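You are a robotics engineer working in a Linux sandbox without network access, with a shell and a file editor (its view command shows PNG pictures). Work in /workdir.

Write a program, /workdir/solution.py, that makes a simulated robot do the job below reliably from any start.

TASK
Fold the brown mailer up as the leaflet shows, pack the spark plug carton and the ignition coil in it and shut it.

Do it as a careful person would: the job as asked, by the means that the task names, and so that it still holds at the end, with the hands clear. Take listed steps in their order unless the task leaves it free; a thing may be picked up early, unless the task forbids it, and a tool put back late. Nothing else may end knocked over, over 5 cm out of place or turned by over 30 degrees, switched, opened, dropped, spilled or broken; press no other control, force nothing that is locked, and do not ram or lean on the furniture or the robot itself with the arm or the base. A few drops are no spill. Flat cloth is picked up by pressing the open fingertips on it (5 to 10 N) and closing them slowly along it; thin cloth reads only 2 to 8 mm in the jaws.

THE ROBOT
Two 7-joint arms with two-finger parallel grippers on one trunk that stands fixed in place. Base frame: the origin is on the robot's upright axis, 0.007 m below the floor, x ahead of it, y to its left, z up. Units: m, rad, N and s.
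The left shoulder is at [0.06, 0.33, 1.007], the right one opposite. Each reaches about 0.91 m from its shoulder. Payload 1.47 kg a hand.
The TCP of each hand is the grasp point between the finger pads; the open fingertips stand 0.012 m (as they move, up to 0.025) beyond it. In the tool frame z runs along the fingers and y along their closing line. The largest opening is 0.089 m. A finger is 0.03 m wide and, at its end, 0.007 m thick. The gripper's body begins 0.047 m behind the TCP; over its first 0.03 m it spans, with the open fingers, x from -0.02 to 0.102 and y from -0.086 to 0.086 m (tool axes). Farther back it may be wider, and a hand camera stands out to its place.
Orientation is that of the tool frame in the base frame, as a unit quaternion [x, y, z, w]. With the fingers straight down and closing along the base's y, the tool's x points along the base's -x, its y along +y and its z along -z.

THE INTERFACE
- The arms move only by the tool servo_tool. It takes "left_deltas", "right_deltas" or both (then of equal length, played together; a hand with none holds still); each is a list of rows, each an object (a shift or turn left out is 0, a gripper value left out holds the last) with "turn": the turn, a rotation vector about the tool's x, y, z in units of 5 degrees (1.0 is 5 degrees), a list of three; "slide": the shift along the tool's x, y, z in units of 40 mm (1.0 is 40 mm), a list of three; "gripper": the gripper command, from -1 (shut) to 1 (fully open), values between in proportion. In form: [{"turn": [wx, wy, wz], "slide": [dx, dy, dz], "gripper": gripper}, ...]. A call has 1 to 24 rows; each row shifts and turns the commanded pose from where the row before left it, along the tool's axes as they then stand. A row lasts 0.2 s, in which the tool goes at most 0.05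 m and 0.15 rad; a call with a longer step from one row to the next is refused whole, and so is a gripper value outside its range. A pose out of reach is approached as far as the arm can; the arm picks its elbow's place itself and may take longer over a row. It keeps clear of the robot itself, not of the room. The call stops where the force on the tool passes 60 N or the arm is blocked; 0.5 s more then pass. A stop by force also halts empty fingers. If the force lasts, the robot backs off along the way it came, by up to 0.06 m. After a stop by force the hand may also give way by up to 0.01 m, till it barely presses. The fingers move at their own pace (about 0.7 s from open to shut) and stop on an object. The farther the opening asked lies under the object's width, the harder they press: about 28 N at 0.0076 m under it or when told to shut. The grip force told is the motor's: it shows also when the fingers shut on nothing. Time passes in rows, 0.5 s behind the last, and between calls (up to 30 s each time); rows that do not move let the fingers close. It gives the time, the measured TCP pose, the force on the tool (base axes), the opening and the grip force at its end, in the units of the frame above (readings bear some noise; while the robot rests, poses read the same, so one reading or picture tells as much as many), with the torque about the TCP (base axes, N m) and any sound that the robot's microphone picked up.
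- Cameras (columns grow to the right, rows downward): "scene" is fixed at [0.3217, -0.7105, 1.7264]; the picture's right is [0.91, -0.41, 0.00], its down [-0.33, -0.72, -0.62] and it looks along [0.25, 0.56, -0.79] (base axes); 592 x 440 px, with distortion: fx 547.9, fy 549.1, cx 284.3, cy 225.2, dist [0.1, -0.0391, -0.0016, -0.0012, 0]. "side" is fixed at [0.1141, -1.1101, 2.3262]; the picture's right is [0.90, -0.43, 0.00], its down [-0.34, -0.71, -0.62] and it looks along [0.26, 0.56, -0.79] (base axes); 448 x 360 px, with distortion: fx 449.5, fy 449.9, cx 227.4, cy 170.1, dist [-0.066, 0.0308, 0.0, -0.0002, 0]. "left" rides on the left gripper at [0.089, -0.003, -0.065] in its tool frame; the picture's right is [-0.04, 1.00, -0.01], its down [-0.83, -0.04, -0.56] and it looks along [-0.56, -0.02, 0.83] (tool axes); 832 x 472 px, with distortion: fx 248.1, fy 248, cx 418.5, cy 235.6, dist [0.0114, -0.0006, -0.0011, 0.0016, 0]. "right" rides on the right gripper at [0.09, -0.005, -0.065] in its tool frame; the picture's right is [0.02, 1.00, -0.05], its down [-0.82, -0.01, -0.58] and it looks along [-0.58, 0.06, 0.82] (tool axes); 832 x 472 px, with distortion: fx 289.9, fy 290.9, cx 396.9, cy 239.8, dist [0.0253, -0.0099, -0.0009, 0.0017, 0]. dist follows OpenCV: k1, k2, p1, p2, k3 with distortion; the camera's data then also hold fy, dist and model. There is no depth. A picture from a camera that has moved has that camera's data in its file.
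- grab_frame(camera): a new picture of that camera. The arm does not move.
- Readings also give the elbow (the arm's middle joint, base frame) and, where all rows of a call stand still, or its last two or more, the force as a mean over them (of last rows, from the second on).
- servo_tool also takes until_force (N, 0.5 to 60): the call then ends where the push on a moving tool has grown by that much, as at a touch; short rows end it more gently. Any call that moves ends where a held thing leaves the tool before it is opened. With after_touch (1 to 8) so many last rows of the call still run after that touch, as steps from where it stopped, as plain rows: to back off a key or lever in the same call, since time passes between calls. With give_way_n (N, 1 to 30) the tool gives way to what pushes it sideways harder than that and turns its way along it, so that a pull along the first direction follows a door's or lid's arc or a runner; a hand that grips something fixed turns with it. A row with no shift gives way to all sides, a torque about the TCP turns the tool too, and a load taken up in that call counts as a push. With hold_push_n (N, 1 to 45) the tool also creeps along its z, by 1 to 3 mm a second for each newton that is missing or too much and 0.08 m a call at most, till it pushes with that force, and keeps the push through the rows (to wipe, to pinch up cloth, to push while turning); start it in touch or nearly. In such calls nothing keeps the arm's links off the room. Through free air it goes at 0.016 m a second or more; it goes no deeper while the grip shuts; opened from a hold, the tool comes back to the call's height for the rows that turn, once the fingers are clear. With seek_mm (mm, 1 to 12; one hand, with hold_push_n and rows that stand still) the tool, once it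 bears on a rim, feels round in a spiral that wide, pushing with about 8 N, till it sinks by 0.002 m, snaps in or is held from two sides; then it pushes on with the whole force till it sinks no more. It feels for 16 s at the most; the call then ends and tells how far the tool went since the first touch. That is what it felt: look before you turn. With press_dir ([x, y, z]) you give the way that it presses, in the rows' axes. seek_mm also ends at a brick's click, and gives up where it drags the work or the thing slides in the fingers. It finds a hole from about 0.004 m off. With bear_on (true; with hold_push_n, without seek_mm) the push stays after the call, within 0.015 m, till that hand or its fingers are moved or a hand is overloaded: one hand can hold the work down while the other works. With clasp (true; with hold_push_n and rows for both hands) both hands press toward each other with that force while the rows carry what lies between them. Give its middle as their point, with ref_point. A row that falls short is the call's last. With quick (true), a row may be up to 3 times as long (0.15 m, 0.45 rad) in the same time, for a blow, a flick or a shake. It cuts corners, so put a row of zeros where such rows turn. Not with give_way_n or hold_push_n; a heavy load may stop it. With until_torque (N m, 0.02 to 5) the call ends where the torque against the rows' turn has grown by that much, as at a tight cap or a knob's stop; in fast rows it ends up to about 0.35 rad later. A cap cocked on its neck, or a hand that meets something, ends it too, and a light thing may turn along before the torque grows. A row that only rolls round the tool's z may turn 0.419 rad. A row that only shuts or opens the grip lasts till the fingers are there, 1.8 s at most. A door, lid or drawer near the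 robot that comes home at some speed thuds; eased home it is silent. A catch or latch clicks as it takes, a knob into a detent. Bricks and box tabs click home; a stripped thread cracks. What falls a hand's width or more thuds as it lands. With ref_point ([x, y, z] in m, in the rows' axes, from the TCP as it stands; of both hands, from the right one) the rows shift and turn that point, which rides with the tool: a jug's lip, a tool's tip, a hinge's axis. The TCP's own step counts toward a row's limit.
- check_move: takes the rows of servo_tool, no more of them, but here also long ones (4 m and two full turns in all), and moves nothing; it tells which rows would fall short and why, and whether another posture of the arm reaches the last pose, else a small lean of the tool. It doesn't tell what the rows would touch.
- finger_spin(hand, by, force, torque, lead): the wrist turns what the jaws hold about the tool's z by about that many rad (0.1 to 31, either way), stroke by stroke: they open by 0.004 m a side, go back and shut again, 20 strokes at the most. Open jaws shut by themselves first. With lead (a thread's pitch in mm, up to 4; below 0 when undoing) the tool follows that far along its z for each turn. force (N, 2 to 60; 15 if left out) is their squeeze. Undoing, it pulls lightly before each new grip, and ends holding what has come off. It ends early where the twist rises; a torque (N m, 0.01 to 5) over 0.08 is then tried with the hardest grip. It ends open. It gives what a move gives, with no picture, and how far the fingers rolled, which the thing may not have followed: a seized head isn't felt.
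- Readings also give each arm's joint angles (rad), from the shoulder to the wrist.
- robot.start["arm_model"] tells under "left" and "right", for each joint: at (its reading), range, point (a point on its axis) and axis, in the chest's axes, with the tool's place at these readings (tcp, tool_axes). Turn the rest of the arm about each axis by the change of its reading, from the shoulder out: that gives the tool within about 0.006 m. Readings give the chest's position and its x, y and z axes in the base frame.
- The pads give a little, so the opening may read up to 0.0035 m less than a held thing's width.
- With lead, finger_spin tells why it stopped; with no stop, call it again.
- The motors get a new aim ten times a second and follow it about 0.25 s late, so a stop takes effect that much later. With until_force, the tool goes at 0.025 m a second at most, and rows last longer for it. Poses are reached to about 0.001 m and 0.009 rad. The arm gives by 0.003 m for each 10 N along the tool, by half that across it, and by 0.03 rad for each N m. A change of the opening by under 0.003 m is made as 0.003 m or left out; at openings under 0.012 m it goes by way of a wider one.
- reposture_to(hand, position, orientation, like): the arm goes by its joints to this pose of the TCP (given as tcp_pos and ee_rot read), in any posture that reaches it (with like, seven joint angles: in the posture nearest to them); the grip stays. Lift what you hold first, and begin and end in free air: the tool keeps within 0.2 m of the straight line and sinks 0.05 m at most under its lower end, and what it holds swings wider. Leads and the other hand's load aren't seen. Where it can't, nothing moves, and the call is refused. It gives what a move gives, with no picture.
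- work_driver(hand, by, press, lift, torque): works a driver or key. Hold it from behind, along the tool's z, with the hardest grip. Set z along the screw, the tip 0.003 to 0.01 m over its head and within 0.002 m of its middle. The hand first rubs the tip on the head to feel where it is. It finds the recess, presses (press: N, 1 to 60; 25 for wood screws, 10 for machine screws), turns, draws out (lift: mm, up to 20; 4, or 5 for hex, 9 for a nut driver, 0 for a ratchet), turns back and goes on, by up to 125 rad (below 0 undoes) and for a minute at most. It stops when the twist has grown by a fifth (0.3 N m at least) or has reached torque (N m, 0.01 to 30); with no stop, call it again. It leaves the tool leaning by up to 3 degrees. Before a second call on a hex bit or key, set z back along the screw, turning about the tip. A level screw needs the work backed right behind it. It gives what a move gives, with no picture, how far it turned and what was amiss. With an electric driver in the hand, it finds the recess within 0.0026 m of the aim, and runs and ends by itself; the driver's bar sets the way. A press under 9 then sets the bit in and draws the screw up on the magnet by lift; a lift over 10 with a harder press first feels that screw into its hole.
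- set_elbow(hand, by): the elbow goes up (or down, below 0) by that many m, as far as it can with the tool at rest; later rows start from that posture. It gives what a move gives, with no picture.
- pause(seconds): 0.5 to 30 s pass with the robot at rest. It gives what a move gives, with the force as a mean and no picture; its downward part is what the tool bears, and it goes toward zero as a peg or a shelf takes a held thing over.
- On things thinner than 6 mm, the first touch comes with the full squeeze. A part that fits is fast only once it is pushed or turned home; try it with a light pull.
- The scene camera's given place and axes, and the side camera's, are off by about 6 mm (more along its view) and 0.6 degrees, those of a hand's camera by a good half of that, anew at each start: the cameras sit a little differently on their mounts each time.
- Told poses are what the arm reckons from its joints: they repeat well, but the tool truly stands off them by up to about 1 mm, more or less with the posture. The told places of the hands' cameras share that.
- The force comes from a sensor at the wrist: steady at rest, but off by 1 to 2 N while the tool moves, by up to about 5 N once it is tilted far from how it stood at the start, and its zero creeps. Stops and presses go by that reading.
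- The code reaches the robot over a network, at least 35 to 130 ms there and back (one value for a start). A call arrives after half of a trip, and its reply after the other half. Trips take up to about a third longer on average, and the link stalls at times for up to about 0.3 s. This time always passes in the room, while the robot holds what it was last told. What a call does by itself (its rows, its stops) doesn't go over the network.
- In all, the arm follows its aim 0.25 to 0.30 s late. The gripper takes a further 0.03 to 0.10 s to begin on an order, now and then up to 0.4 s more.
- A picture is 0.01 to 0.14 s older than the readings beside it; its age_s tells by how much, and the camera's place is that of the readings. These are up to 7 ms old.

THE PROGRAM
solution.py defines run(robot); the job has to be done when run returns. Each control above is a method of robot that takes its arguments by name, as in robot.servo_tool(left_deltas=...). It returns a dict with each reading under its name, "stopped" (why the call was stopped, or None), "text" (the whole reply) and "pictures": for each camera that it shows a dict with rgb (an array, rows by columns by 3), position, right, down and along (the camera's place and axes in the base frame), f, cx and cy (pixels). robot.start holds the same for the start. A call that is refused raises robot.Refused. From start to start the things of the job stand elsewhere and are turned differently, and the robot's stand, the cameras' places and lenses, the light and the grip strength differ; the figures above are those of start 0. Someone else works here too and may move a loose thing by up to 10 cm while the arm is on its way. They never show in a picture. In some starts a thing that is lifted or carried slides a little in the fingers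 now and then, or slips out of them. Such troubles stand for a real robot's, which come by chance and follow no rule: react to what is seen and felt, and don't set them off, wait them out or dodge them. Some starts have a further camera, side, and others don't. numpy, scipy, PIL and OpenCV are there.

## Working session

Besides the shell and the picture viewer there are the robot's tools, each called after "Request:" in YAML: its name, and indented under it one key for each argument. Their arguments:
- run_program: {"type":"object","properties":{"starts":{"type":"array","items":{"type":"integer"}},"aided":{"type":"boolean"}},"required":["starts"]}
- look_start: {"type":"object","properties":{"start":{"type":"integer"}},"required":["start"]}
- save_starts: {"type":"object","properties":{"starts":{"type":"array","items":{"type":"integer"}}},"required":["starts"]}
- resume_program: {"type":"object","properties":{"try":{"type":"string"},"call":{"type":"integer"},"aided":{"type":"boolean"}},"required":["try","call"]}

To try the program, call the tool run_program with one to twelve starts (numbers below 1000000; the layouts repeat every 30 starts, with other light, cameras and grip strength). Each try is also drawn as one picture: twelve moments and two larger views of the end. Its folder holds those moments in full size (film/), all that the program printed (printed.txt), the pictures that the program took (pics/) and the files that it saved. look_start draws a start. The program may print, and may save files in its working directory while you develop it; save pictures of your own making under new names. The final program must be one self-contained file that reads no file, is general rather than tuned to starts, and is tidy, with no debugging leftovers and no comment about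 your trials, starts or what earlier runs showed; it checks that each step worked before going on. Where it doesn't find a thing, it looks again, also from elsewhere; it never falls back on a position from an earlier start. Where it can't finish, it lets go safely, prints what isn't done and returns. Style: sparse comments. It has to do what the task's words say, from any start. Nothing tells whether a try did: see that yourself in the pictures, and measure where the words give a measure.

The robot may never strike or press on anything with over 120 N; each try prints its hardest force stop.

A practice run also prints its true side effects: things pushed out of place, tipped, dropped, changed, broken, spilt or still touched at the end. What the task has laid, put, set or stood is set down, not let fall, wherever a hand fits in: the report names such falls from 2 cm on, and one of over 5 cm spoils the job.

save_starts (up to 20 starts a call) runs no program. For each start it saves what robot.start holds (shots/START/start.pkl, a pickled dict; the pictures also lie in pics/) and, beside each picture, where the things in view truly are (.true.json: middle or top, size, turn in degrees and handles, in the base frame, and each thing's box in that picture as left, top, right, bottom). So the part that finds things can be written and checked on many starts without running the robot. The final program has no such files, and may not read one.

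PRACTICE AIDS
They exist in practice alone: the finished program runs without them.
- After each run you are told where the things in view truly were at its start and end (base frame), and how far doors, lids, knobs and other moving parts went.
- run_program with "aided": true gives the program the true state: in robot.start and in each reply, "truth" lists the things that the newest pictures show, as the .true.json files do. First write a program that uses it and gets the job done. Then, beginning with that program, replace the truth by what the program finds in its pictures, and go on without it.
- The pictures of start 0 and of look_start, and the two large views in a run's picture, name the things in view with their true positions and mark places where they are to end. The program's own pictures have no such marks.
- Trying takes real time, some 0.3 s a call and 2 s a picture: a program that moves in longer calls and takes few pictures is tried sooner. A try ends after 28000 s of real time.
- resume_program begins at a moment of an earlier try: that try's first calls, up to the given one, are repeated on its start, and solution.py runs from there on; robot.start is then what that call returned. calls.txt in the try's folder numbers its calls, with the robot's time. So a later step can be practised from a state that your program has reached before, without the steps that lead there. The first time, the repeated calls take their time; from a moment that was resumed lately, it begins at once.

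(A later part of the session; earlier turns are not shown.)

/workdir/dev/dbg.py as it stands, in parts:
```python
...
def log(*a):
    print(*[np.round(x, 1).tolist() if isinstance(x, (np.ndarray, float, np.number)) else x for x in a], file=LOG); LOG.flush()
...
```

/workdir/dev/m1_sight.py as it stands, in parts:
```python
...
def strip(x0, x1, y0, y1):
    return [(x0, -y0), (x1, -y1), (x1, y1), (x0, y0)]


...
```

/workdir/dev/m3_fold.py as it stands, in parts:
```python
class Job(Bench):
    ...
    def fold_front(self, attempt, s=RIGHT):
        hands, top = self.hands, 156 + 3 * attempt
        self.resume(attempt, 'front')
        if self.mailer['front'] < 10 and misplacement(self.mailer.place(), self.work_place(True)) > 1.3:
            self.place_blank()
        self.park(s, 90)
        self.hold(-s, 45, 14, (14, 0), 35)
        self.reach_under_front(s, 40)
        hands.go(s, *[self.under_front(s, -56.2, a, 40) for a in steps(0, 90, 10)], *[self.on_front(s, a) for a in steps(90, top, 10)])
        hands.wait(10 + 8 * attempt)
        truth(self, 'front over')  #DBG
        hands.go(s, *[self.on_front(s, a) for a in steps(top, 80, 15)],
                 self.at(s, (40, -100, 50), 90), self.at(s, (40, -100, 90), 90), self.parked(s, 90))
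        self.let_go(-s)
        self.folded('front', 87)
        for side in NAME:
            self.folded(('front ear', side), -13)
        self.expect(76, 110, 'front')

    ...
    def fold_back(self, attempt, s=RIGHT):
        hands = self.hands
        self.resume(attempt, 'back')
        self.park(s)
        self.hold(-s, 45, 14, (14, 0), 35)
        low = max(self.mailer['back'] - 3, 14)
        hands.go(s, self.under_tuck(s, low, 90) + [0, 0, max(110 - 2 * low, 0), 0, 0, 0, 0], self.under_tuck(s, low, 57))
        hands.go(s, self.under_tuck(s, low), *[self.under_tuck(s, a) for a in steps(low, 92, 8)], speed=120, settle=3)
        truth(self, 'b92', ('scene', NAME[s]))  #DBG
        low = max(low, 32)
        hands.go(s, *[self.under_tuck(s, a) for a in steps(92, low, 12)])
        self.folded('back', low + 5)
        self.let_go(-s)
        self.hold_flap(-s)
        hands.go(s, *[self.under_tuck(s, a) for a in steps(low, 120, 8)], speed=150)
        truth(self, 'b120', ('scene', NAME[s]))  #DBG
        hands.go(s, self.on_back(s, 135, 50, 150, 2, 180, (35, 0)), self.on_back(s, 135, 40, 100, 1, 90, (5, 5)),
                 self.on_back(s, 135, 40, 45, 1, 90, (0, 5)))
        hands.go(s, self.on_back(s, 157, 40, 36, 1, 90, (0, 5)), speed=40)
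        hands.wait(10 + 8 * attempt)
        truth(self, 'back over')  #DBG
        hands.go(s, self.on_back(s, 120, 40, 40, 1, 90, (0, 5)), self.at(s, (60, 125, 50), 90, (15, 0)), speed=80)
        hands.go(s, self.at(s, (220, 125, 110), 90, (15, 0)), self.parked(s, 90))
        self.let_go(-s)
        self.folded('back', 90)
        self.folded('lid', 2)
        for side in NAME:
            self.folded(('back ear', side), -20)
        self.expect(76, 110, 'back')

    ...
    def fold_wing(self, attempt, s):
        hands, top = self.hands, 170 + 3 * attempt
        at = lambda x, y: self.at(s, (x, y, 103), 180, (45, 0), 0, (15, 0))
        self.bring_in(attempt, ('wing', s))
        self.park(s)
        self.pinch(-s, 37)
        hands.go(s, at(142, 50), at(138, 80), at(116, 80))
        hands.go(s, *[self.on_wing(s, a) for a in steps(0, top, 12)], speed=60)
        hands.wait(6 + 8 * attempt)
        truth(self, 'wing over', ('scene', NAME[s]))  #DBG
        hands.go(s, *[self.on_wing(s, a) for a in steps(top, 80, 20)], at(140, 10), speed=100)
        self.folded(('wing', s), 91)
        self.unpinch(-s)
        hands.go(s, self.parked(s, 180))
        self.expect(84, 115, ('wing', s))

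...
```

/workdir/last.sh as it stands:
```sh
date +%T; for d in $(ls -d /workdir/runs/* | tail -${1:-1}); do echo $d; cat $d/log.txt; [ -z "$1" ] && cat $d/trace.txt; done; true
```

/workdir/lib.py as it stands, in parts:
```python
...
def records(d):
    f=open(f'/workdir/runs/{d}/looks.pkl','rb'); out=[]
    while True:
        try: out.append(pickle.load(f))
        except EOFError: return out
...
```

Request:
run_program:
  starts: [30,31,34,40,43,52,58,51]
  aided: true

```text
start 30: the program ran to its end; ended at 839 s after 513 calls; force stops 0; side effects: none; picture: runs/050_start30/film.png
truly, at the start (base frame, m): brown mailer middle [0.604, -0.085, 0.748], turned -70.0 degrees; spark plug carton middle [0.578, 0.23, 0.761], turned 85.0 degrees; brown mailer inside top [0.608, -0.084, 0.749], turned -70.0 degrees; ignition coil middle [0.575, -0.403, 0.757], turned -80.0 degrees; brown mailer right front ear middle [0.565, -0.218, 0.748], turned to -0.0 degrees (shut 90.0, open 0.0); brown mailer right inner wall middle [0.665, -0.251, 0.748], turned to 0.0 degrees (shut 90.0, open 0.0); brown mailer right wall top middle [0.655, -0.223, 0.748], turned to 0.0 degrees (shut 90.0, open 0.0); brown mailer right outer wall middle [0.644, -0.195, 0.748], turned to -0.0 degrees (shut 90.0, open 0.0); brown mailer front wall middle [0.526, -0.114, 0.748], turned to 0.0 degrees (shut 90.0, open 0.0); brown mailer right back ear middle [0.719, -0.161, 0.748], turned to 0.0 degrees (shut 90.0, open 0.0); brown mailer left inner wall middle [0.543, 0.08, 0.748], turned to 0.0 degrees (shut 90.0, open 0.0); brown mailer left wall top middle [0.553, 0.053, 0.748], turned to 0.0 degrees (shut 90.0, open 0.0); brown mailer left front ear middle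 [0.488, -0.009, 0.748], turned to -0.0 degrees (shut 90.0, open 0.0); brown mailer left outer wall middle [0.563, 0.024, 0.748], turned to -0.0 degrees (shut 90.0, open 0.0); brown mailer back wall middle [0.682, -0.056, 0.748], turned to -0.0 degrees (shut 90.0, open 0.0); brown mailer left back ear middle [0.642, 0.047, 0.748], turned to 0.0 degrees (shut 90.0, open 0.0)
truly, at the end (base frame, m): brown mailer middle [0.554, -0.057, 0.748], turned -88.0 degrees; spark plug carton middle [0.561, -0.027, 0.763], turned -178.0 degrees; brown mailer inside top [0.558, -0.057, 0.749], turned -88.0 degrees; ignition coil middle [0.563, -0.083, 0.76], turned 2.0 degrees; brown mailer right wall top middle [0.557, -0.144, 0.803], turned to 84.5 degrees (shut 90.0, open 0.0); brown mailer left wall top middle [0.552, 0.03, 0.803], turned to 83.4 degrees (shut 90.0, open 0.0); brown mailer right lid wing middle [0.556, -0.137, 0.78], turned to 90.9 degrees (shut 90.0, open 0.0); brown mailer left lid wing middle [0.551, 0.022, 0.78], turned to 90.4 degrees (shut 90.0, open 0.0); brown mailer right outer wall middle [0.557, -0.147, 0.776], turned to 89.5 degrees (shut 90.0, open 0.0); brown mailer right inner wall middle [0.557, -0.141, 0.776], turned to 94.7 degrees (shut 90.0, open 0.0); brown mailer left outer wall middle [0.552, 0.033, 0.776], turned to 89.5 degrees (shut 90.0, open 0.0); brown mailer right front ear middle [0.525, -0.145, 0.774], turned to 89.5 degrees (shut 90.0, open 0.0); brown mailer left inner wall middle [0.552, 0.026, 0.777], turned to 95.8 degrees (shut 90.0, open 0.0); brown mailer left front ear middle [0.52, 0.029, 0.774], turned to 89.5 degrees (shut 90.0, open 0.0); brown mailer right back ear middle [0.588, -0.143, 0.773], turned to 89.5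 degrees (shut 90.0, open 0.0); brown mailer left back ear middle [0.583, 0.03, 0.773], turned to 89.5 degrees (shut 90.0, open 0.0)
truly, parts that move: brown mailer right front ear turns from 90 (shut) to 0 (open) degrees: -0 at the start, -24.7 to 141.4 on the way, 89.5 at the end; brown mailer right inner wall turns from 90 (shut) to 0 (open) degrees: 0 at the start, 0 to 104.7 on the way, 94.7 at the end; brown mailer right wall top turns from 90 (shut) to 0 (open) degrees: 0 at the start, -0.2 to 101.3 on the way, 84.5 at the end; brown mailer right outer wall turns from 90 (shut) to 0 (open) degrees: -0 at the start, -0 to 90.5 on the way, 89.5 at the end; brown mailer front wall turns from 90 (shut) to 0 (open) degrees: 0 at the start, 0 to 146.2 on the way, 89.2 at the end; brown mailer right back ear turns from 90 (shut) to 0 (open) degrees: 0 at the start, -27.5 to 137.2 on the way, 89.5 at the end; brown mailer left inner wall turns from 90 (shut) to 0 (open) degrees: 0 at the start, 0 to 108.7 on the way, 95.8 at the end; brown mailer left wall top turns from 90 (shut) to 0 (open) degrees: 0 at the start, -0.2 to 99.1 on the way, 83.4 at the end
pack the coil: the coil has moved
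The mailer is folded, packed and shut.

start 31: the program ran to its end; ended at 979 s after 575 calls; force stops 0; side effects: none; picture: runs/050_start31/film.png
truly, at the start (base frame, m): brown mailer middle [0.454, 0.03, 0.741], turned -32.0 degrees; spark plug carton middle [0.59, -0.321, 0.753], turned 149.0 degrees; brown mailer inside top [0.457, 0.033, 0.742], turned -32.0 degrees; ignition coil middle [0.445, 0.311, 0.751], turned -36.0 degrees; brown mailer left lid wing middle [0.46, 0.224, 0.741], turned to 0.0 degrees (shut 90.0, open 0.0); brown mailer right front ear middle [0.504, -0.099, 0.741], turned to -0.0 degrees (shut 90.0, open 0.0); brown mailer front wall middle [0.41, -0.04, 0.741], turned to 0.0 degrees (shut 90.0, open 0.0); brown mailer left back ear middle [0.404, 0.159, 0.741], turned to 0.0 degrees (shut 90.0, open 0.0); brown mailer lid middle [0.543, 0.17, 0.741], turned to -0.0 degrees (shut 90.0, open 0.0); brown mailer tuck flap middle [0.585, 0.236, 0.741], turned to -0.0 degrees (shut 90.0, open 0.0); brown mailer right outer wall middle [0.553, -0.033, 0.741], turned to -0.0 degrees (shut 90.0, open 0.0); brown mailer right wall top middle [0.579, -0.049, 0.741], turned to 0.0 degrees (shut 90.0, open 0.0); brown mailer back wall middle [0.499, 0.1, 0.741], turned to -0.0 degrees (shut 90.0, open 0.0); brown mailer right inner wall middle [0.604, -0.065, 0.741], turned to 0.0 degrees (shut 90.0, open 0.0); brown mailer left outer wall middle [0.356, 0.092, 0.741], turned to -0.0 degrees (shut 90.0, open 0.0); brown mailer left wall top middle [0.33, 0.109, 0.741], turned to -0.0 degrees (shut 90.0, open 0.0)
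truly, at the end (base frame, m): brown mailer middle [0.651, 0.038, 0.741], turned -72.0 degrees; spark plug carton middle [0.662, 0.004, 0.755], turned -163.0 degrees; brown mailer inside top [0.655, 0.039, 0.742], turned -72.0 degrees; ignition coil middle [0.639, 0.062, 0.753], turned -157.0 degrees; brown mailer left lid wing middle [0.627, 0.114, 0.816], turned to 89.8 degrees (shut 90.0, open 0.0); brown mailer left wall top middle [0.624, 0.121, 0.796], turned to 83.7 degrees (shut 90.0, open 0.0); brown mailer right lid wing middle [0.677, -0.039, 0.816], turned to 87.6 degrees (shut 90.0, open 0.0); brown mailer right front ear middle [0.648, -0.055, 0.767], turned to 89.5 degrees (shut 90.0, open 0.0); brown mailer right wall top middle [0.678, -0.045, 0.796], turned to 84.1 degrees (shut 90.0, open 0.0); brown mailer left outer wall middle [0.623, 0.123, 0.768], turned to 89.5 degrees (shut 90.0, open 0.0); brown mailer left front ear middle [0.594, 0.111, 0.767], turned to 89.5 degrees (shut 90.0, open 0.0); brown mailer tuck flap middle [0.603, 0.022, 0.859], turned to 54.6 degrees (shut 90.0, open 0.0); brown mailer left inner wall middle [0.625, 0.117, 0.769], turned to 95.5 degrees (shut 90.0, open 0.0); brown mailer left back ear middle [0.654, 0.13, 0.767], turned to 89.5 degrees (shut 90.0, open 0.0); brown mailer right outer wall middle [0.679, -0.047, 0.768], turned to 89.5 degrees (shut 90.0, open 0.0); brown mailer right inner wall middle [0.677, -0.042, 0.769], turned to 95.1 degrees (shut 90.0, open 0.0)
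truly, parts that move: brown mailer left lid wing turns from 90 (shut) to 0 (open) degrees: 0 at the start, 0 to 152.5 on the way, 89.8 at the end; brown mailer right front ear turns from 90 (shut) to 0 (open) degrees: -0 at the start, -32.8 to 141.3 on the way, 89.5 at the end; brown mailer front wall turns from 90 (shut) to 0 (open) degrees: 0 at the start, -1.6 to 149.2 on the way, 89.7 at the end; brown mailer left back ear turns from 90 (shut) to 0 (open) degrees: 0 at the start, -43.6 to 138.7 on the way, 89.5 at the end; brown mailer lid turns from 90 (shut) to 0 (open) degrees: -0 at the start, -5.5 to 84.9 on the way, 50.8 at the end; brown mailer tuck flap turns from 90 (shut) to 0 (open) degrees: -0 at the start, -0 to 102.6 on the way, 54.6 at the end; brown mailer right outer wall turns from 90 (shut) to 0 (open) degrees: -0 at the start, -0 to 90.4 on the way, 89.5 at the end; brown mailer right wall top turns from 90 (shut) to 0 (open) degrees: 0 at the start, -0.2 to 101.1 on the way, 84.1 at the end
crease the back wall: the carton has moved
shut the lid: the fold stands at 50 degrees
shut the lid: the mailer has moved
shut the lid: the mailer has moved
shut the lid: the mailer has moved
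shut the lid: the mailer has moved
Not done: shut the lid

start 34: the program ran to its end; ended at 839 s after 494 calls; force stops 0; side effects: none; picture: runs/050_start34/film.png
truly, at the start (base frame, m): brown mailer middle [0.608, -0.178, 0.744], turned -109.0 degrees; spark plug carton middle [0.755, 0.026, 0.756], turned 129.0 degrees; brown mailer inside top [0.612, -0.179, 0.746], turned -109.0 degrees; ignition coil middle [0.537, -0.528, 0.755], turned 2.0 degrees; brown mailer left front ear middle [0.566, -0.046, 0.744], turned to -0.0 degrees (shut 90.0, open 0.0); brown mailer left inner wall middle [0.665, -0.01, 0.744], turned to 0.0 degrees (shut 90.0, open 0.0); brown mailer front wall middle [0.529, -0.151, 0.744], turned to 0.0 degrees (shut 90.0, open 0.0); brown mailer left wall top middle [0.655, -0.038, 0.744], turned to 0.0 degrees (shut 90.0, open 0.0); brown mailer left outer wall middle [0.646, -0.067, 0.744], turned to -0.0 degrees (shut 90.0, open 0.0); brown mailer right front ear middle [0.495, -0.257, 0.744], turned to -0.0 degrees (shut 90.0, open 0.0); brown mailer left back ear middle [0.721, -0.098, 0.744], turned to 0.0 degrees (shut 90.0, open 0.0); brown mailer right inner wall middle [0.552, -0.345, 0.744], turned to 0.0 degrees (shut 90.0, open 0.0); brown mailer right wall top middle [0.561, -0.317, 0.744], turned to 0.0 degrees (shut 90.0, open 0.0); brown mailer right outer wall middle [0.571, -0.289, 0.744], turned to -0.0 degrees (shut 90.0, open 0.0); brown mailer back wall middle [0.687, -0.204, 0.744], turned to -0.0 degrees (shut 90.0, open 0.0); brown mailer right back ear middle [0.65, -0.309, 0.744], turned to 0.0 degrees (shut 90.0, open 0.0)
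truly, at the end (base frame, m): brown mailer middle [0.548, -0.141, 0.744], turned -99.0 degrees; spark plug carton middle [0.561, -0.114, 0.758], turned -9.0 degrees; brown mailer inside top [0.552, -0.142, 0.746], turned -99.0 degrees; ignition coil middle [0.552, -0.169, 0.757], turned 172.0 degrees; brown mailer left wall top middle [0.562, -0.055, 0.799], turned to 84.4 degrees (shut 90.0, open 0.0); brown mailer right wall top middle [0.535, -0.227, 0.799], turned to 83.6 degrees (shut 90.0, open 0.0); brown mailer left lid wing middle [0.561, -0.063, 0.777], turned to 92.1 degrees (shut 90.0, open 0.0); brown mailer right lid wing middle [0.536, -0.219, 0.777], turned to 92.2 degrees (shut 90.0, open 0.0); brown mailer left outer wall middle [0.563, -0.053, 0.772], turned to 89.5 degrees (shut 90.0, open 0.0); brown mailer left inner wall middle [0.562, -0.059, 0.773], turned to 94.8 degrees (shut 90.0, open 0.0); brown mailer right outer wall middle [0.534, -0.23, 0.772], turned to 89.5 degrees (shut 90.0, open 0.0); brown mailer left front ear middle [0.531, -0.051, 0.77], turned to 89.5 degrees (shut 90.0, open 0.0); brown mailer right inner wall middle [0.535, -0.224, 0.773], turned to 95.6 degrees (shut 90.0, open 0.0); brown mailer right front ear middle [0.503, -0.222, 0.77], turned to 89.5 degrees (shut 90.0, open 0.0); brown mailer right back ear middle [0.565, -0.232, 0.77], turned to 89.5 degrees (shut 90.0, open 0.0); brown mailer left back ear middle [0.593, -0.061, 0.77], turned to 89.5 degrees (shut 90.0, open 0.0)
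truly, parts that move: brown mailer left front ear turns from 90 (shut) to 0 (open) degrees: -0 at the start, -27.7 to 139.3 on the way, 89.5 at the end; brown mailer left inner wall turns from 90 (shut) to 0 (open) degrees: 0 at the start, -0.1 to 109 on the way, 94.8 at the end; brown mailer front wall turns from 90 (shut) to 0 (open) degrees: 0 at the start, -2.5 to 147.9 on the way, 89.5 at the end; brown mailer left wall top turns from 90 (shut) to 0 (open) degrees: 0 at the start, -0.2 to 93.4 on the way, 84.4 at the end; brown mailer left outer wall turns from 90 (shut) to 0 (open) degrees: -0 at the start, -0 to 90.5 on the way, 89.5 at the end; brown mailer right front ear turns from 90 (shut) to 0 (open) degrees: -0 at the start, -27.7 to 140.5 on the way, 89.5 at the end; brown mailer left back ear turns from 90 (shut) to 0 (open) degrees: 0 at the start, -49.3 to 139.7 on the way, 89.5 at the end; brown mailer right inner wall turns from 90 (shut) to 0 (open) degrees: 0 at the start, 0 to 109 on the way, 95.6 at the end
The mailer is folded, packed and shut.

start 40: the program ran to its end; ended at 797 s after 483 calls; force stops 0; side effects: none; picture: runs/050_start40/film.png
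truly, at the start (base frame, m): brown mailer middle [0.582, -0.134, 0.741], turned -117.0 degrees; spark plug carton middle [0.594, 0.141, 0.753], turned 167.0 degrees; brown mailer inside top [0.586, -0.136, 0.742], turned -117.0 degrees; ignition coil middle [0.493, -0.407, 0.751], turned -114.0 degrees; brown mailer left front ear middle [0.559, 0.002, 0.741], turned to -0.0 degrees (shut 90.0, open 0.0); brown mailer front wall middle [0.508, -0.097, 0.741], turned to 0.0 degrees (shut 90.0, open 0.0); brown mailer left outer wall middle [0.635, -0.03, 0.741], turned to -0.0 degrees (shut 90.0, open 0.0); brown mailer left wall top middle [0.649, -0.003, 0.741], turned to 0.0 degrees (shut 90.0, open 0.0); brown mailer left inner wall middle [0.662, 0.024, 0.741], turned to 0.0 degrees (shut 90.0, open 0.0); brown mailer right front ear middle [0.459, -0.197, 0.741], turned to -0.0 degrees (shut 90.0, open 0.0); brown mailer right inner wall middle [0.503, -0.292, 0.741], turned to 0.0 degrees (shut 90.0, open 0.0); brown mailer right wall top middle [0.516, -0.266, 0.741], turned to 0.0 degrees (shut 90.0, open 0.0); brown mailer left back ear middle [0.706, -0.072, 0.741], turned to 0.0 degrees (shut 90.0, open 0.0); brown mailer right outer wall middle [0.53, -0.239, 0.741], turned to -0.0 degrees (shut 90.0, open 0.0); brown mailer back wall middle [0.657, -0.172, 0.741], turned to -0.0 degrees (shut 90.0, open 0.0); brown mailer right back ear middle [0.606, -0.271, 0.741], turned to 0.0 degrees (shut 90.0, open 0.0)
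truly, at the end (base frame, m): brown mailer middle [0.556, -0.142, 0.741], turned -99.0 degrees; spark plug carton middle [0.564, -0.113, 0.755], turned -8.0 degrees; brown mailer inside top [0.56, -0.143, 0.742], turned -99.0 degrees; ignition coil middle [0.558, -0.17, 0.753], turned -8.0 degrees; brown mailer left wall top middle [0.569, -0.056, 0.795], turned to 84.0 degrees (shut 90.0, open 0.0); brown mailer right wall top middle [0.542, -0.228, 0.795], turned to 83.7 degrees (shut 90.0, open 0.0); brown mailer left lid wing middle [0.567, -0.064, 0.773], turned to 91.2 degrees (shut 90.0, open 0.0); brown mailer right lid wing middle [0.543, -0.221, 0.773], turned to 89.6 degrees (shut 90.0, open 0.0); brown mailer left outer wall middle [0.569, -0.053, 0.768], turned to 89.5 degrees (shut 90.0, open 0.0); brown mailer left inner wall middle [0.568, -0.059, 0.769], turned to 95.2 degrees (shut 90.0, open 0.0); brown mailer left front ear middle [0.537, -0.051, 0.767], turned to 89.5 degrees (shut 90.0, open 0.0); brown mailer right outer wall middle [0.542, -0.231, 0.768], turned to 89.5 degrees (shut 90.0, open 0.0); brown mailer right inner wall middle [0.543, -0.225, 0.769], turned to 95.5 degrees (shut 90.0, open 0.0); brown mailer right front ear middle [0.511, -0.223, 0.767], turned to 89.5 degrees (shut 90.0, open 0.0); brown mailer left back ear middle [0.6, -0.061, 0.766], turned to 89.5 degrees (shut 90.0, open 0.0); brown mailer right back ear middle [0.573, -0.233, 0.766], turned to 89.5 degrees (shut 90.0, open 0.0)
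truly, parts that move: brown mailer left front ear turns from 90 (shut) to 0 (open) degrees: -0 at the start, -37.4 to 141.8 on the way, 89.5 at the end; brown mailer front wall turns from 90 (shut) to 0 (open) degrees: 0 at the start, -2.1 to 150.2 on the way, 89.3 at the end; brown mailer left outer wall turns from 90 (shut) to 0 (open) degrees: -0 at the start, -0 to 90.5 on the way, 89.5 at the end; brown mailer left wall top turns from 90 (shut) to 0 (open) degrees: 0 at the start, -0.2 to 93.1 on the way, 84 at the end; brown mailer left inner wall turns from 90 (shut) to 0 (open) degrees: 0 at the start, -0.1 to 109.2 on the way, 95.2 at the end; brown mailer right front ear turns from 90 (shut) to 0 (open) degrees: -0 at the start, -37.4 to 143.5 on the way, 89.5 at the end; brown mailer right inner wall turns from 90 (shut) to 0 (open) degrees: 0 at the start, 0 to 108.8 on the way, 95.5 at the end; brown mailer right wall top turns from 90 (shut) to 0 (open) degrees: 0 at the start, -0.2 to 101.1 on the way, 83.7 at the end
The mailer is folded, packed and shut.

start 43: the program ran to its end; ended at 135 s after 82 calls; force stops 0; side effects: none; picture: runs/050_start43/film.png
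truly, at the start (base frame, m): brown mailer middle [0.621, -0.115, 0.736], turned 20.0 degrees; spark plug carton middle [0.566, 0.208, 0.747], turned 23.0 degrees; brown mailer inside top [0.619, -0.111, 0.737], turned 20.0 degrees; ignition coil middle [0.642, -0.445, 0.747], turned 112.0 degrees; brown mailer tuck flap middle [0.536, 0.114, 0.736], turned to -0.0 degrees (shut 90.0, open 0.0); brown mailer left lid wing middle [0.469, 0.008, 0.736], turned to 0.0 degrees (shut 90.0, open 0.0); brown mailer lid middle [0.563, 0.041, 0.736], turned to -0.0 degrees (shut 90.0, open 0.0); brown mailer left front ear middle [0.545, -0.23, 0.736], turned to -0.0 degrees (shut 90.0, open 0.0); brown mailer left back ear middle [0.488, -0.076, 0.736], turned to 0.0 degrees (shut 90.0, open 0.0); brown mailer left inner wall middle [0.455, -0.176, 0.736], turned to -0.0 degrees (shut 90.0, open 0.0); brown mailer back wall middle [0.592, -0.036, 0.736], turned to -0.0 degrees (shut 90.0, open 0.0); brown mailer right lid wing middle [0.656, 0.077, 0.736], turned to 0.0 degrees (shut 90.0, open 0.0); brown mailer left wall top middle [0.483, -0.166, 0.736], turned to -0.0 degrees (shut 90.0, open 0.0); brown mailer left outer wall middle [0.511, -0.155, 0.736], turned to -0.0 degrees (shut 90.0, open 0.0); brown mailer right back ear middle [0.696, 0.001, 0.736], turned to 0.0 degrees (shut 90.0, open 0.0); brown mailer front wall middle [0.649, -0.193, 0.736], turned to 0.0 degrees (shut 90.0, open 0.0)
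truly, at the end (base frame, m): brown mailer middle [0.621, -0.115, 0.736], turned 20.0 degrees; spark plug carton middle [0.566, 0.208, 0.747], turned 23.0 degrees; brown mailer inside top [0.619, -0.111, 0.737], turned 20.0 degrees; ignition coil middle [0.642, -0.445, 0.747], turned 112.0 degrees; brown mailer back wall middle [0.592, -0.036, 0.736], turned to -0.0 degrees (shut 90.0, open 0.0); brown mailer lid middle [0.563, 0.041, 0.736], turned to -0.0 degrees (shut 90.0, open 0.0); brown mailer left back ear middle [0.488, -0.076, 0.736], turned to 0.0 degrees (shut 90.0, open 0.0); brown mailer left lid wing middle [0.469, 0.008, 0.736], turned to 0.0 degrees (shut 90.0, open 0.0); brown mailer left outer wall middle [0.511, -0.155, 0.736], turned to -0.0 degrees (shut 90.0, open 0.0); brown mailer right back ear middle [0.696, 0.001, 0.736], turned to 0.0 degrees (shut 90.0, open 0.0); brown mailer right lid wing middle [0.656, 0.077, 0.736], turned to 0.0 degrees (shut 90.0, open 0.0); brown mailer tuck flap middle [0.536, 0.114, 0.736], turned to -0.0 degrees (shut 90.0, open 0.0); brown mailer left wall top middle [0.483, -0.166, 0.736], turned to -0.0 degrees (shut 90.0, open 0.0); brown mailer right outer wall middle [0.73, -0.074, 0.736], turned to -0.0 degrees (shut 90.0, open 0.0); brown mailer left inner wall middle [0.455, -0.176, 0.736], turned to -0.0 degrees (shut 90.0, open 0.0); brown mailer front wall middle [0.649, -0.193, 0.736], turned to 0.0 degrees (shut 90.0, open 0.0)
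truly, parts that move: brown mailer tuck flap turns from 90 (shut) to 0 (open) degrees: -0 at the start, -0 to -0 on the way, -0 at the end; brown mailer left lid wing turns from 90 (shut) to 0 (open) degrees: 0 at the start, 0 to 0 on the way, 0 at the end; brown mailer lid turns from 90 (shut) to 0 (open) degrees: -0 at the start, -0 to -0 on the way, -0 at the end; brown mailer left front ear turns from 90 (shut) to 0 (open) degrees: -0 at the start, -0 to -0 on the way, -0 at the end; brown mailer left back ear turns from 90 (shut) to 0 (open) degrees: 0 at the start, 0 to 0 on the way, 0 at the end; brown mailer left inner wall turns from 90 (shut) to 0 (open) degrees: -0 at the start, -0 to -0 on the way, -0 at the end; brown mailer back wall turns from 90 (shut) to 0 (open) degrees: -0 at the start, -0 to -0 on the way, -0 at the end; brown mailer right lid wing turns from 90 (shut) to 0 (open) degrees: 0 at the start, 0 to 0 on the way, 0 at the end
find the mailer: no flat mailer is to be seen
find the mailer: no flat mailer is to be seen
find the mailer: no flat mailer is to be seen
find the mailer: no flat mailer is to be seen
find the mailer: no flat mailer is to be seen
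Not done: find the mailer, crease the back wall, fold the front wall, fold the back wall, fold the right ears, fold the left ears, fold the left side wall, fold the right side wall, pack the carton, pack the coil, fold the tuck flap, fold the right wing, fold the left wing, shut the lid

start 52: the program ran to its end; ended at 895 s after 540 calls; force stops 0; side effects: none; picture: runs/050_start52/film.png
truly, at the start (base frame, m): brown mailer middle [0.642, -0.104, 0.734], turned 136.0 degrees; spark plug carton middle [0.599, -0.414, 0.746], turned 169.0 degrees; brown mailer inside top [0.639, -0.106, 0.735], turned 136.0 degrees; ignition coil middle [0.651, 0.161, 0.744], turned 88.0 degrees; brown mailer tuck flap middle [0.473, -0.28, 0.734], turned to -0.0 degrees (shut 90.0, open 0.0); brown mailer lid middle [0.527, -0.223, 0.734], turned to -0.0 degrees (shut 90.0, open 0.0); brown mailer right lid wing middle [0.454, -0.155, 0.734], turned to 0.0 degrees (shut 90.0, open 0.0); brown mailer left lid wing middle [0.598, -0.293, 0.734], turned to 0.0 degrees (shut 90.0, open 0.0); brown mailer right inner wall middle [0.515, 0.019, 0.734], turned to 0.0 degrees (shut 90.0, open 0.0); brown mailer back wall middle [0.584, -0.164, 0.734], turned to -0.0 degrees (shut 90.0, open 0.0); brown mailer right wall top middle [0.536, -0.002, 0.734], turned to 0.0 degrees (shut 90.0, open 0.0); brown mailer right back ear middle [0.505, -0.085, 0.734], turned to 0.0 degrees (shut 90.0, open 0.0); brown mailer right outer wall middle [0.558, -0.022, 0.734], turned to -0.0 degrees (shut 90.0, open 0.0); brown mailer left back ear middle [0.665, -0.24, 0.734], turned to 0.0 degrees (shut 90.0, open 0.0); brown mailer right front ear middle [0.619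, 0.033, 0.734], turned to -0.0 degrees (shut 90.0, open 0.0); brown mailer left outer wall middle [0.726, -0.185, 0.734], turned to -0.0 degrees (shut 90.0, open 0.0)
truly, at the end (base frame, m): brown mailer middle [0.546, -0.138, 0.734], turned -97.0 degrees; spark plug carton middle [0.548, -0.17, 0.748], turned -7.0 degrees; brown mailer inside top [0.55, -0.139, 0.735], turned -97.0 degrees; ignition coil middle [0.557, -0.113, 0.747], turned 174.0 degrees; brown mailer right wall top middle [0.536, -0.225, 0.789], turned to 83.8 degrees (shut 90.0, open 0.0); brown mailer left wall top middle [0.557, -0.052, 0.789], turned to 83.6 degrees (shut 90.0, open 0.0); brown mailer right lid wing middle [0.536, -0.217, 0.766], turned to 90.7 degrees (shut 90.0, open 0.0); brown mailer left lid wing middle [0.555, -0.059, 0.766], turned to 90.0 degrees (shut 90.0, open 0.0); brown mailer right outer wall middle [0.536, -0.228, 0.761], turned to 89.5 degrees (shut 90.0, open 0.0); brown mailer right inner wall middle [0.536, -0.221, 0.762], turned to 95.4 degrees (shut 90.0, open 0.0); brown mailer right front ear middle [0.504, -0.221, 0.76], turned to 89.5 degrees (shut 90.0, open 0.0); brown mailer left outer wall middle [0.557, -0.049, 0.761], turned to 89.5 degrees (shut 90.0, open 0.0); brown mailer left inner wall middle [0.556, -0.055, 0.762], turned to 95.6 degrees (shut 90.0, open 0.0); brown mailer left front ear middle [0.525, -0.048, 0.76], turned to 89.5 degrees (shut 90.0, open 0.0); brown mailer right back ear middle [0.567, -0.228, 0.759], turned to 89.5 degrees (shut 90.0, open 0.0); brown mailer left back ear middle [0.587, -0.056, 0.759], turned to 89.5 degrees (shut 90.0, open 0.0)
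truly, parts that move: brown mailer tuck flap turns from 90 (shut) to 0 (open) degrees: -0 at the start, -0 to 117.7 on the way, 88.5 at the end; brown mailer lid turns from 90 (shut) to 0 (open) degrees: -0 at the start, -4.8 to 91 on the way, 91 at the end; brown mailer right lid wing turns from 90 (shut) to 0 (open) degrees: 0 at the start, 0 to 154.8 on the way, 90.7 at the end; brown mailer left lid wing turns from 90 (shut) to 0 (open) degrees: 0 at the start, 0 to 153.1 on the way, 90 at the end; brown mailer right inner wall turns from 90 (shut) to 0 (open) degrees: 0 at the start, -0.1 to 108.7 on the way, 95.4 at the end; brown mailer back wall turns from 90 (shut) to 0 (open) degrees: -0 at the start, -0 to 151.5 on the way, 91.3 at the end; brown mailer right wall top turns from 90 (shut) to 0 (open) degrees: 0 at the start, -0.2 to 101.2 on the way, 83.8 at the end; brown mailer right back ear turns from 90 (shut) to 0 (open) degrees: 0 at the start, -33.4 to 138.7 on the way, 89.5 at the end
The mailer is folded, packed and shut.

start 58: the program ran to its end; ended at 928 s after 578 calls; force stops 1, the hardest at 60 N; side effects: none; picture: runs/050_start58/film.png
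truly, at the start (base frame, m): brown mailer middle [0.425, -0.021, 0.748], turned -170.0 degrees; spark plug carton middle [0.392, -0.326, 0.76], turned 21.0 degrees; brown mailer inside top [0.425, -0.025, 0.75], turned -170.0 degrees; ignition coil middle [0.605, 0.235, 0.757], turned 46.0 degrees; brown mailer left front ear middle [0.52, 0.079, 0.748], turned to -0.0 degrees (shut 90.0, open 0.0); brown mailer front wall middle [0.41, 0.061, 0.748], turned to 0.0 degrees (shut 90.0, open 0.0); brown mailer right lid wing middle [0.356, -0.203, 0.748], turned to 0.0 degrees (shut 90.0, open 0.0); brown mailer tuck flap middle [0.468, -0.262, 0.748], turned to -0.0 degrees (shut 90.0, open 0.0); brown mailer lid middle [0.454, -0.184, 0.748], turned to -0.0 degrees (shut 90.0, open 0.0); brown mailer left wall top middle [0.569, 0.005, 0.748], turned to 0.0 degrees (shut 90.0, open 0.0); brown mailer left outer wall middle [0.54, 0.0, 0.748], turned to -0.0 degrees (shut 90.0, open 0.0); brown mailer left inner wall middle [0.599, 0.01, 0.748], turned to 0.0 degrees (shut 90.0, open 0.0); brown mailer right back ear middle [0.33, -0.122, 0.748], turned to 0.0 degrees (shut 90.0, open 0.0); brown mailer back wall middle [0.44, -0.103, 0.748], turned to -0.0 degrees (shut 90.0, open 0.0); brown mailer left lid wing middle [0.553, -0.168, 0.748], turned to 0.0 degrees (shut 90.0, open 0.0); brown mailer right front ear middle [0.301, 0.04, 0.748], turned to -0.0 degrees (shut 90.0, open 0.0)
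truly, at the end (base frame, m): brown mailer middle [0.488, -0.002, 0.748], turned -90.0 degrees; spark plug carton middle [0.497, -0.029, 0.763], turned 176.0 degrees; brown mailer inside top [0.492, -0.002, 0.75], turned -90.0 degrees; ignition coil middle [0.377, 0.07, 0.757], turned -141.0 degrees; brown mailer right wall top middle [0.488, -0.089, 0.803], turned to 84.2 degrees (shut 90.0, open 0.0); brown mailer left wall top middle [0.487, 0.085, 0.803], turned to 84.4 degrees (shut 90.0, open 0.0); brown mailer right lid wing middle [0.487, -0.081, 0.781], turned to 90.5 degrees (shut 90.0, open 0.0); brown mailer left lid wing middle [0.487, 0.077, 0.781], turned to 92.2 degrees (shut 90.0, open 0.0); brown mailer right outer wall middle [0.488, -0.092, 0.776], turned to 89.5 degrees (shut 90.0, open 0.0); brown mailer left outer wall middle [0.487, 0.088, 0.776], turned to 89.5 degrees (shut 90.0, open 0.0); brown mailer right front ear middle [0.456, -0.089, 0.774], turned to 89.5 degrees (shut 90.0, open 0.0); brown mailer right inner wall middle [0.488, -0.086, 0.777], turned to 95.0 degrees (shut 90.0, open 0.0); brown mailer left inner wall middle [0.487, 0.082, 0.777], turned to 94.8 degrees (shut 90.0, open 0.0); brown mailer left front ear middle [0.455, 0.085, 0.774], turned to 89.5 degrees (shut 90.0, open 0.0); brown mailer right back ear middle [0.519, -0.089, 0.774], turned to 89.5 degrees (shut 90.0, open 0.0); brown mailer left back ear middle [0.518, 0.085, 0.774], turned to 89.5 degrees (shut 90.0, open 0.0)
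truly, parts that move: brown mailer left front ear turns from 90 (shut) to 0 (open) degrees: -0 at the start, -27.7 to 141.4 on the way, 89.5 at the end; brown mailer front wall turns from 90 (shut) to 0 (open) degrees: 0 at the start, -0.1 to 147.8 on the way, 89.3 at the end; brown mailer right lid wing turns from 90 (shut) to 0 (open) degrees: 0 at the start, 0 to 154.4 on the way, 90.5 at the end; brown mailer tuck flap turns from 90 (shut) to 0 (open) degrees: -0 at the start, -0 to 108.4 on the way, 88.3 at the end; brown mailer lid turns from 90 (shut) to 0 (open) degrees: -0 at the start, -4.2 to 91.2 on the way, 91.2 at the end; brown mailer left wall top turns from 90 (shut) to 0 (open) degrees: 0 at the start, -0.2 to 101.1 on the way, 84.4 at the end; brown mailer left outer wall turns from 90 (shut) to 0 (open) degrees: -0 at the start, -0 to 90.5 on the way, 89.5 at the end; brown mailer left inner wall turns from 90 (shut) to 0 (open) degrees: 0 at the start, 0 to 107.1 on the way, 94.8 at the end
crease the back wall: a move was stopped: stopped in row 4 (left hand): the force on the tool passed its limit at 60 N (the readings are from after the stop); the commanded pose is now the measured one
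pack the carton: a move was stopped: stopped in row 12 (right hand): the held thing left the tool; the commanded pose is now the measured one
The mailer is folded, packed and shut.

start 51: the program ran to its end; ended at 777 s after 477 calls; force stops 0; side effects: none; picture: runs/050_start51/film.png
truly, at the start (base frame, m): brown mailer middle [0.455, 0.047, 0.743], turned -110.0 degrees; spark plug carton middle [0.434, 0.26, 0.755], turned -156.0 degrees; brown mailer inside top [0.459, 0.045, 0.744], turned -110.0 degrees; ignition coil middle [0.603, -0.264, 0.753], turned -162.0 degrees; brown mailer left inner wall middle [0.514, 0.213, 0.743], turned to 0.0 degrees (shut 90.0, open 0.0); brown mailer left wall top middle [0.505, 0.185, 0.743], turned to 0.0 degrees (shut 90.0, open 0.0); brown mailer left outer wall middle [0.494, 0.157, 0.743], turned to -0.0 degrees (shut 90.0, open 0.0); brown mailer left front ear middle [0.415, 0.179, 0.743], turned to -0.0 degrees (shut 90.0, open 0.0); brown mailer left back ear middle [0.57, 0.124, 0.743], turned to 0.0 degrees (shut 90.0, open 0.0); brown mailer right lid wing middle [0.579, -0.104, 0.743], turned to 0.0 degrees (shut 90.0, open 0.0); brown mailer front wall middle [0.377, 0.074, 0.743], turned to 0.0 degrees (shut 90.0, open 0.0); brown mailer left lid wing middle [0.646, 0.084, 0.743], turned to 0.0 degrees (shut 90.0, open 0.0); brown mailer back wall middle [0.534, 0.018, 0.743], turned to -0.0 degrees (shut 90.0, open 0.0); brown mailer right back ear middle [0.495, -0.086, 0.743], turned to 0.0 degrees (shut 90.0, open 0.0); brown mailer tuck flap middle [0.685, -0.036, 0.743], turned to -0.0 degrees (shut 90.0, open 0.0); brown mailer lid middle [0.611, -0.009, 0.743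], turned to -0.0 degrees (shut 90.0, open 0.0)
truly, at the end (base frame, m): brown mailer middle [0.541, 0.012, 0.743], turned -91.0 degrees; spark plug carton middle [0.549, 0.043, 0.757], turned -1.0 degrees; brown mailer inside top [0.545, 0.012, 0.744], turned -91.0 degrees; ignition coil middle [0.546, -0.016, 0.756], turned -1.0 degrees; brown mailer right wall top middle [0.539, -0.075, 0.798], turned to 84.5 degrees (shut 90.0, open 0.0); brown mailer left wall top middle [0.543, 0.099, 0.798], turned to 83.6 degrees (shut 90.0, open 0.0); brown mailer right lid wing middle [0.539, -0.068, 0.775], turned to 90.3 degrees (shut 90.0, open 0.0); brown mailer left lid wing middle [0.542, 0.092, 0.775], turned to 88.9 degrees (shut 90.0, open 0.0); brown mailer right outer wall middle [0.539, -0.078, 0.771], turned to 89.5 degrees (shut 90.0, open 0.0); brown mailer right inner wall middle [0.539, -0.072, 0.772], turned to 94.7 degrees (shut 90.0, open 0.0); brown mailer right front ear middle [0.507, -0.074, 0.769], turned to 89.5 degrees (shut 90.0, open 0.0); brown mailer left outer wall middle [0.543, 0.102, 0.771], turned to 89.5 degrees (shut 90.0, open 0.0); brown mailer left inner wall middle [0.543, 0.096, 0.772], turned to 95.6 degrees (shut 90.0, open 0.0); brown mailer left front ear middle [0.511, 0.099, 0.769], turned to 89.5 degrees (shut 90.0, open 0.0); brown mailer right back ear middle [0.57, -0.076, 0.769], turned to 89.5 degrees (shut 90.0, open 0.0); brown mailer left back ear middle [0.574, 0.098, 0.769], turned to 89.5 degrees (shut 90.0, open 0.0)
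truly, parts that move: brown mailer left inner wall turns from 90 (shut) to 0 (open) degrees: 0 at the start, 0 to 109.2 on the way, 95.6 at the end; brown mailer left wall top turns from 90 (shut) to 0 (open) degrees: 0 at the start, -0.2 to 90.1 on the way, 83.6 at the end; brown mailer left outer wall turns from 90 (shut) to 0 (open) degrees: -0 at the start, -0 to 90.5 on the way, 89.5 at the end; brown mailer left front ear turns from 90 (shut) to 0 (open) degrees: -0 at the start, -32.5 to 140.7 on the way, 89.5 at the end; brown mailer left back ear turns from 90 (shut) to 0 (open) degrees: 0 at the start, -36 to 135.7 on the way, 89.5 at the end; brown mailer right lid wing turns from 90 (shut) to 0 (open) degrees: 0 at the start, 0 to 153.9 on the way, 90.3 at the end; brown mailer front wall turns from 90 (shut) to 0 (open) degrees: 0 at the start, -0.1 to 149.2 on the way, 89.2 at the end; brown mailer left lid wing turns from 90 (shut) to 0 (open) degrees: 0 at the start, 0 to 150.7 on the way, 88.9 at the end
The mailer is folded, packed and shut.
```

```bash
cd /workdir && cat > lg.py <<'E'
"""lg.py [n|dirs]: compact logs; hides good looks (V=1 shows more)"""
import sys,glob,re,os
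a=sys.argv[1:] or ['1']; V=os.environ.get('V')
ds=sorted(glob.glob('/workdir/runs/%03d_*'%int(a[0]))) if a[0].isdigit() else ['/workdir/runs/'+d for d in a]
os.system('date +%T')
for d in ds:
    print('\n==',d[14:],end=' ')
    for l in open(d+'/log.txt'):
        l=l.strip(); m=re.match(r'look (\d+) (\d+)/(\d+) \d+ off \[(.*?)\] (\S+)',l)
        if m:
            o=[abs(float(x)) for x in m[4].split(',')+[m[5]]]
            if max(o[0],o[1]-4*(o[2]>10),o[3])<3 and int(m[3])<15 and int(m[2])>40: continue
            l=l[:l.index(']')+6]
        if not V and (l.startswith(('plan','table','item','grip','front over','b92','b120','back over','side up','dragged','wing over','lid 72')) ): continue
        if 'click' in l: print('ck%d'%l.count('click'),end=' ')
        elif l.startswith('measure'): print(l[8:],end=' ')
        elif l.startswith('STAGE'): w=l.split(); print(f'S{w[1]}'+(f' c{w[-3]}' if V else ''),end=' ')
        else: print('|',re.sub(r"[\[\]',()]",'',l)[:200],end=' | ')
E
python3 lg.py 50
```

```text
10:59:11

== 050_start30 S0 S1 bw 21 S2 fw 87/87 S3 | look 2 358/20 179 off 0.0 0.8 0.0 0.2  | bw 90 S4 rbe 80/79 rfe 84/81 S5 lbe 82/80 lfe 84/81 S6 ck2 low 94/90 S7 ck2 row 92/90 S8 | look 2 161/21 333 off -0.9 -0.5 0.0 -0.3 | S9 | FAILED 354 the coil has moved | | failed 355 off 0.3 1.0 0.0 -0.3 | S9' S10 tf 42/42 S11 rlw 82/91 S12 llw 79/90 S13 l 98 | DONE 839.0 | 
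== 050_start31 S0 S1 | FAILED 43 the carton has moved | | failed 44 off -0.6 0.0 -0.1 0.3 | S1' bw 23 S2 fw 87/89 S3 bw 92 S4 rbe 78/79 rfe 82/81 S5 lbe 82/79 lfe 80/82 S6 ck2 low 94/90 S7 ck2 row 94/90 S8 S9 S10 tf 37/38 S11 rlw 79/86 S12 llw 79/90 S13 | look 74 524/7 500 off 0.6 4.0 -0.1 0.1  | l 56/50 | FAILED 500 the fold stands at 50 degrees | | failed 501 off 0.6 4.0 -0.1 0.1 | S13' | look 2 255/0 505 off -0.6 3.8 -0.1 0.5 | l 54 | look 3 472/12 510 off 0.8 4.0 -0.1 -0.3 | l 56/50 | look 53 415/18 513 off -0.0 3.8 -0.1 0.8  | | FAILED 513 the mailer has moved | | failed 514 off -0.0 3.8 -0.1 0.8 | S13'' l 90/50 | look 4 470/11 528 off 0.4 3.1 -0.1 -0.1 | l 54/50 | FAILED 531 the mailer has moved | | failed 532 off 0.2 2.0 -0.1 -0.4 | S13''' l 90 l 54/51 | look 51 432/15 549 off 0.1 3.5 -0.1 -0.0 | | FAILED 549 the mailer has moved | | failed 550 off 0.1 3.5 -0.1 -0.0 | S13'''' | look 5 297/0 559 off -0.9 3.2 -0.1 -0.2 | l 54/50 | look 2 473/11 564 off 0.4 3.1 -0.1 -0.5 | l 54/50 | look 49 437/24 567 off 0.6 1.2 -0.1 -0.3 | | FAILED 567 the mailer has moved | | failed 568 off 0.6 1.2 -0.1 -0.3 | 
== 050_start34 S0 S1 | look 1 230/0 115 off -3.2 -0.5 -0.5 -0.1 | bw 21 S2 | look 1 75/0 142 off -3.0 0.3 -0.5 0.3 | fw 88/88 S3 bw 92 S4 | look 1 437/17 238 off -0.1 0.4 -0.5 0.1 | rbe 76/80 rfe 80/82 S5 lbe 78/81 lfe 78/80 S6 ck2 low 94/90 S7 ck2 row 92/90 S8 | look 3 121/22 360 off -0.7 -0.0 -0.5 0.2 | S9 S10 tf 41/42 S11 rlw 82/92 S12 llw 87/92 S13 | look 3 258/7 472 off -3.2 -0.3 -0.5 0.3 | | look 0 249/0 477 off -3.6 -0.4 -0.5 0.2 | l 96 | DONE 839.1 | 
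== 050_start40 S0 S1 bw 21 S2 fw 86/89 S3 bw 91 S4 | look 1 182/24 227 off -0.3 0.4 0.2 0.3  | rbe 78/79 rfe 80/82 S5 lbe 80/80 lfe 80/80 S6 ck2 low 96/90 S7 ck2 row 96/90 S8 S9 S10 tf 40/41 S11 rlw 79/90 S12 llw 79/91 S13 l 102 | DONE 796.5 | 
== 050_start43 S0 | FAILED 18 no flat mailer is to be seen | S0' | FAILED 34 no flat mailer is to be seen | S0'' | FAILED 50 no flat mailer is to be seen | S0''' | FAILED 66 no flat mailer is to be seen | S0'''' | FAILED 82 no flat mailer is to be seen | 
== 050_start51 S0 S1 bw 21 S2 fw 86/89 S3 bw 90 S4 | look 1 434/16 223 off 0.0 0.8 -0.1 0.1 | rbe 80/80 rfe 76/82 S5 lbe 80/78 lfe 80/80 S6 ck2 low 94/90 S7 ck2 row 94/90 S8 S9 S10 tf 40/41 S11 rlw 76/90 S12 llw 82/89 S13 l 90 | DONE 776.4 | 
== 050_start52 S0 S1 bw 21 S2 fw 87/88 S3 bw 90 S4 | look 1 181/33 266 off -0.8 -0.6 0.1 0.3 | | look 0 238/17 272 off -0.3 -0.5 0.1 0.2  | | look 1 422/17 285 off 0.4 -0.4 0.1 0.1 | rbe 80/79 rfe 82/81 S5 lbe 76/79 lfe 84/81 S6 ck2 low 94/90 S7 ck2 row 94/90 S8 S9 S10 tf 39/42 S11 rlw 84/91 S12 llw 80/90 S13 l 94 | DONE 894.9 | 
== 050_start58 S0 S1 | ! 181.5 stopped in row 4 left hand: the force on the tool passed its limit at 60 N the readings are from after the stop; the commanded pose is now the measured one | | FAILED 123 a move was stopped: stopped in row 4 left hand: the force on the tool passed its limit at 60 N the readings are from after the stop; the commanded pose is now the measured one | | failed 124 off 0.1 -0.5 -0.4 0.6  bw=22 | S1' bw 21 bw 21 bw 26 S2 fw 88/88 S3 bw 91 S4 | look 1 434/20 273 off -0.6 -0.6 -0.4 0.3 | rbe 82/80 rfe 84/82 S5 lbe 80/80 lfe 78/81 S6 ck2 low 94/90 S7 ck2 row 94/90 S8 | ! 598.9 stopped in row 12 right hand: the held thing left the tool; the commanded pose is now the measured one | | FAILED 375 a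 move was stopped: stopped in row 12 right hand: the held thing left the tool; the commanded pose is now the measured one | | failed 376 off -0.1 0.2 -0.4 -0.3 | S8' S9 | look 138 129/19 464 off -0.8 -11.0 -0.4 -6.8 | S10 tf 40/41 S11 rlw 83/91 S12 llw 85/92 S13 l 98 | DONE 928.0 | 
```

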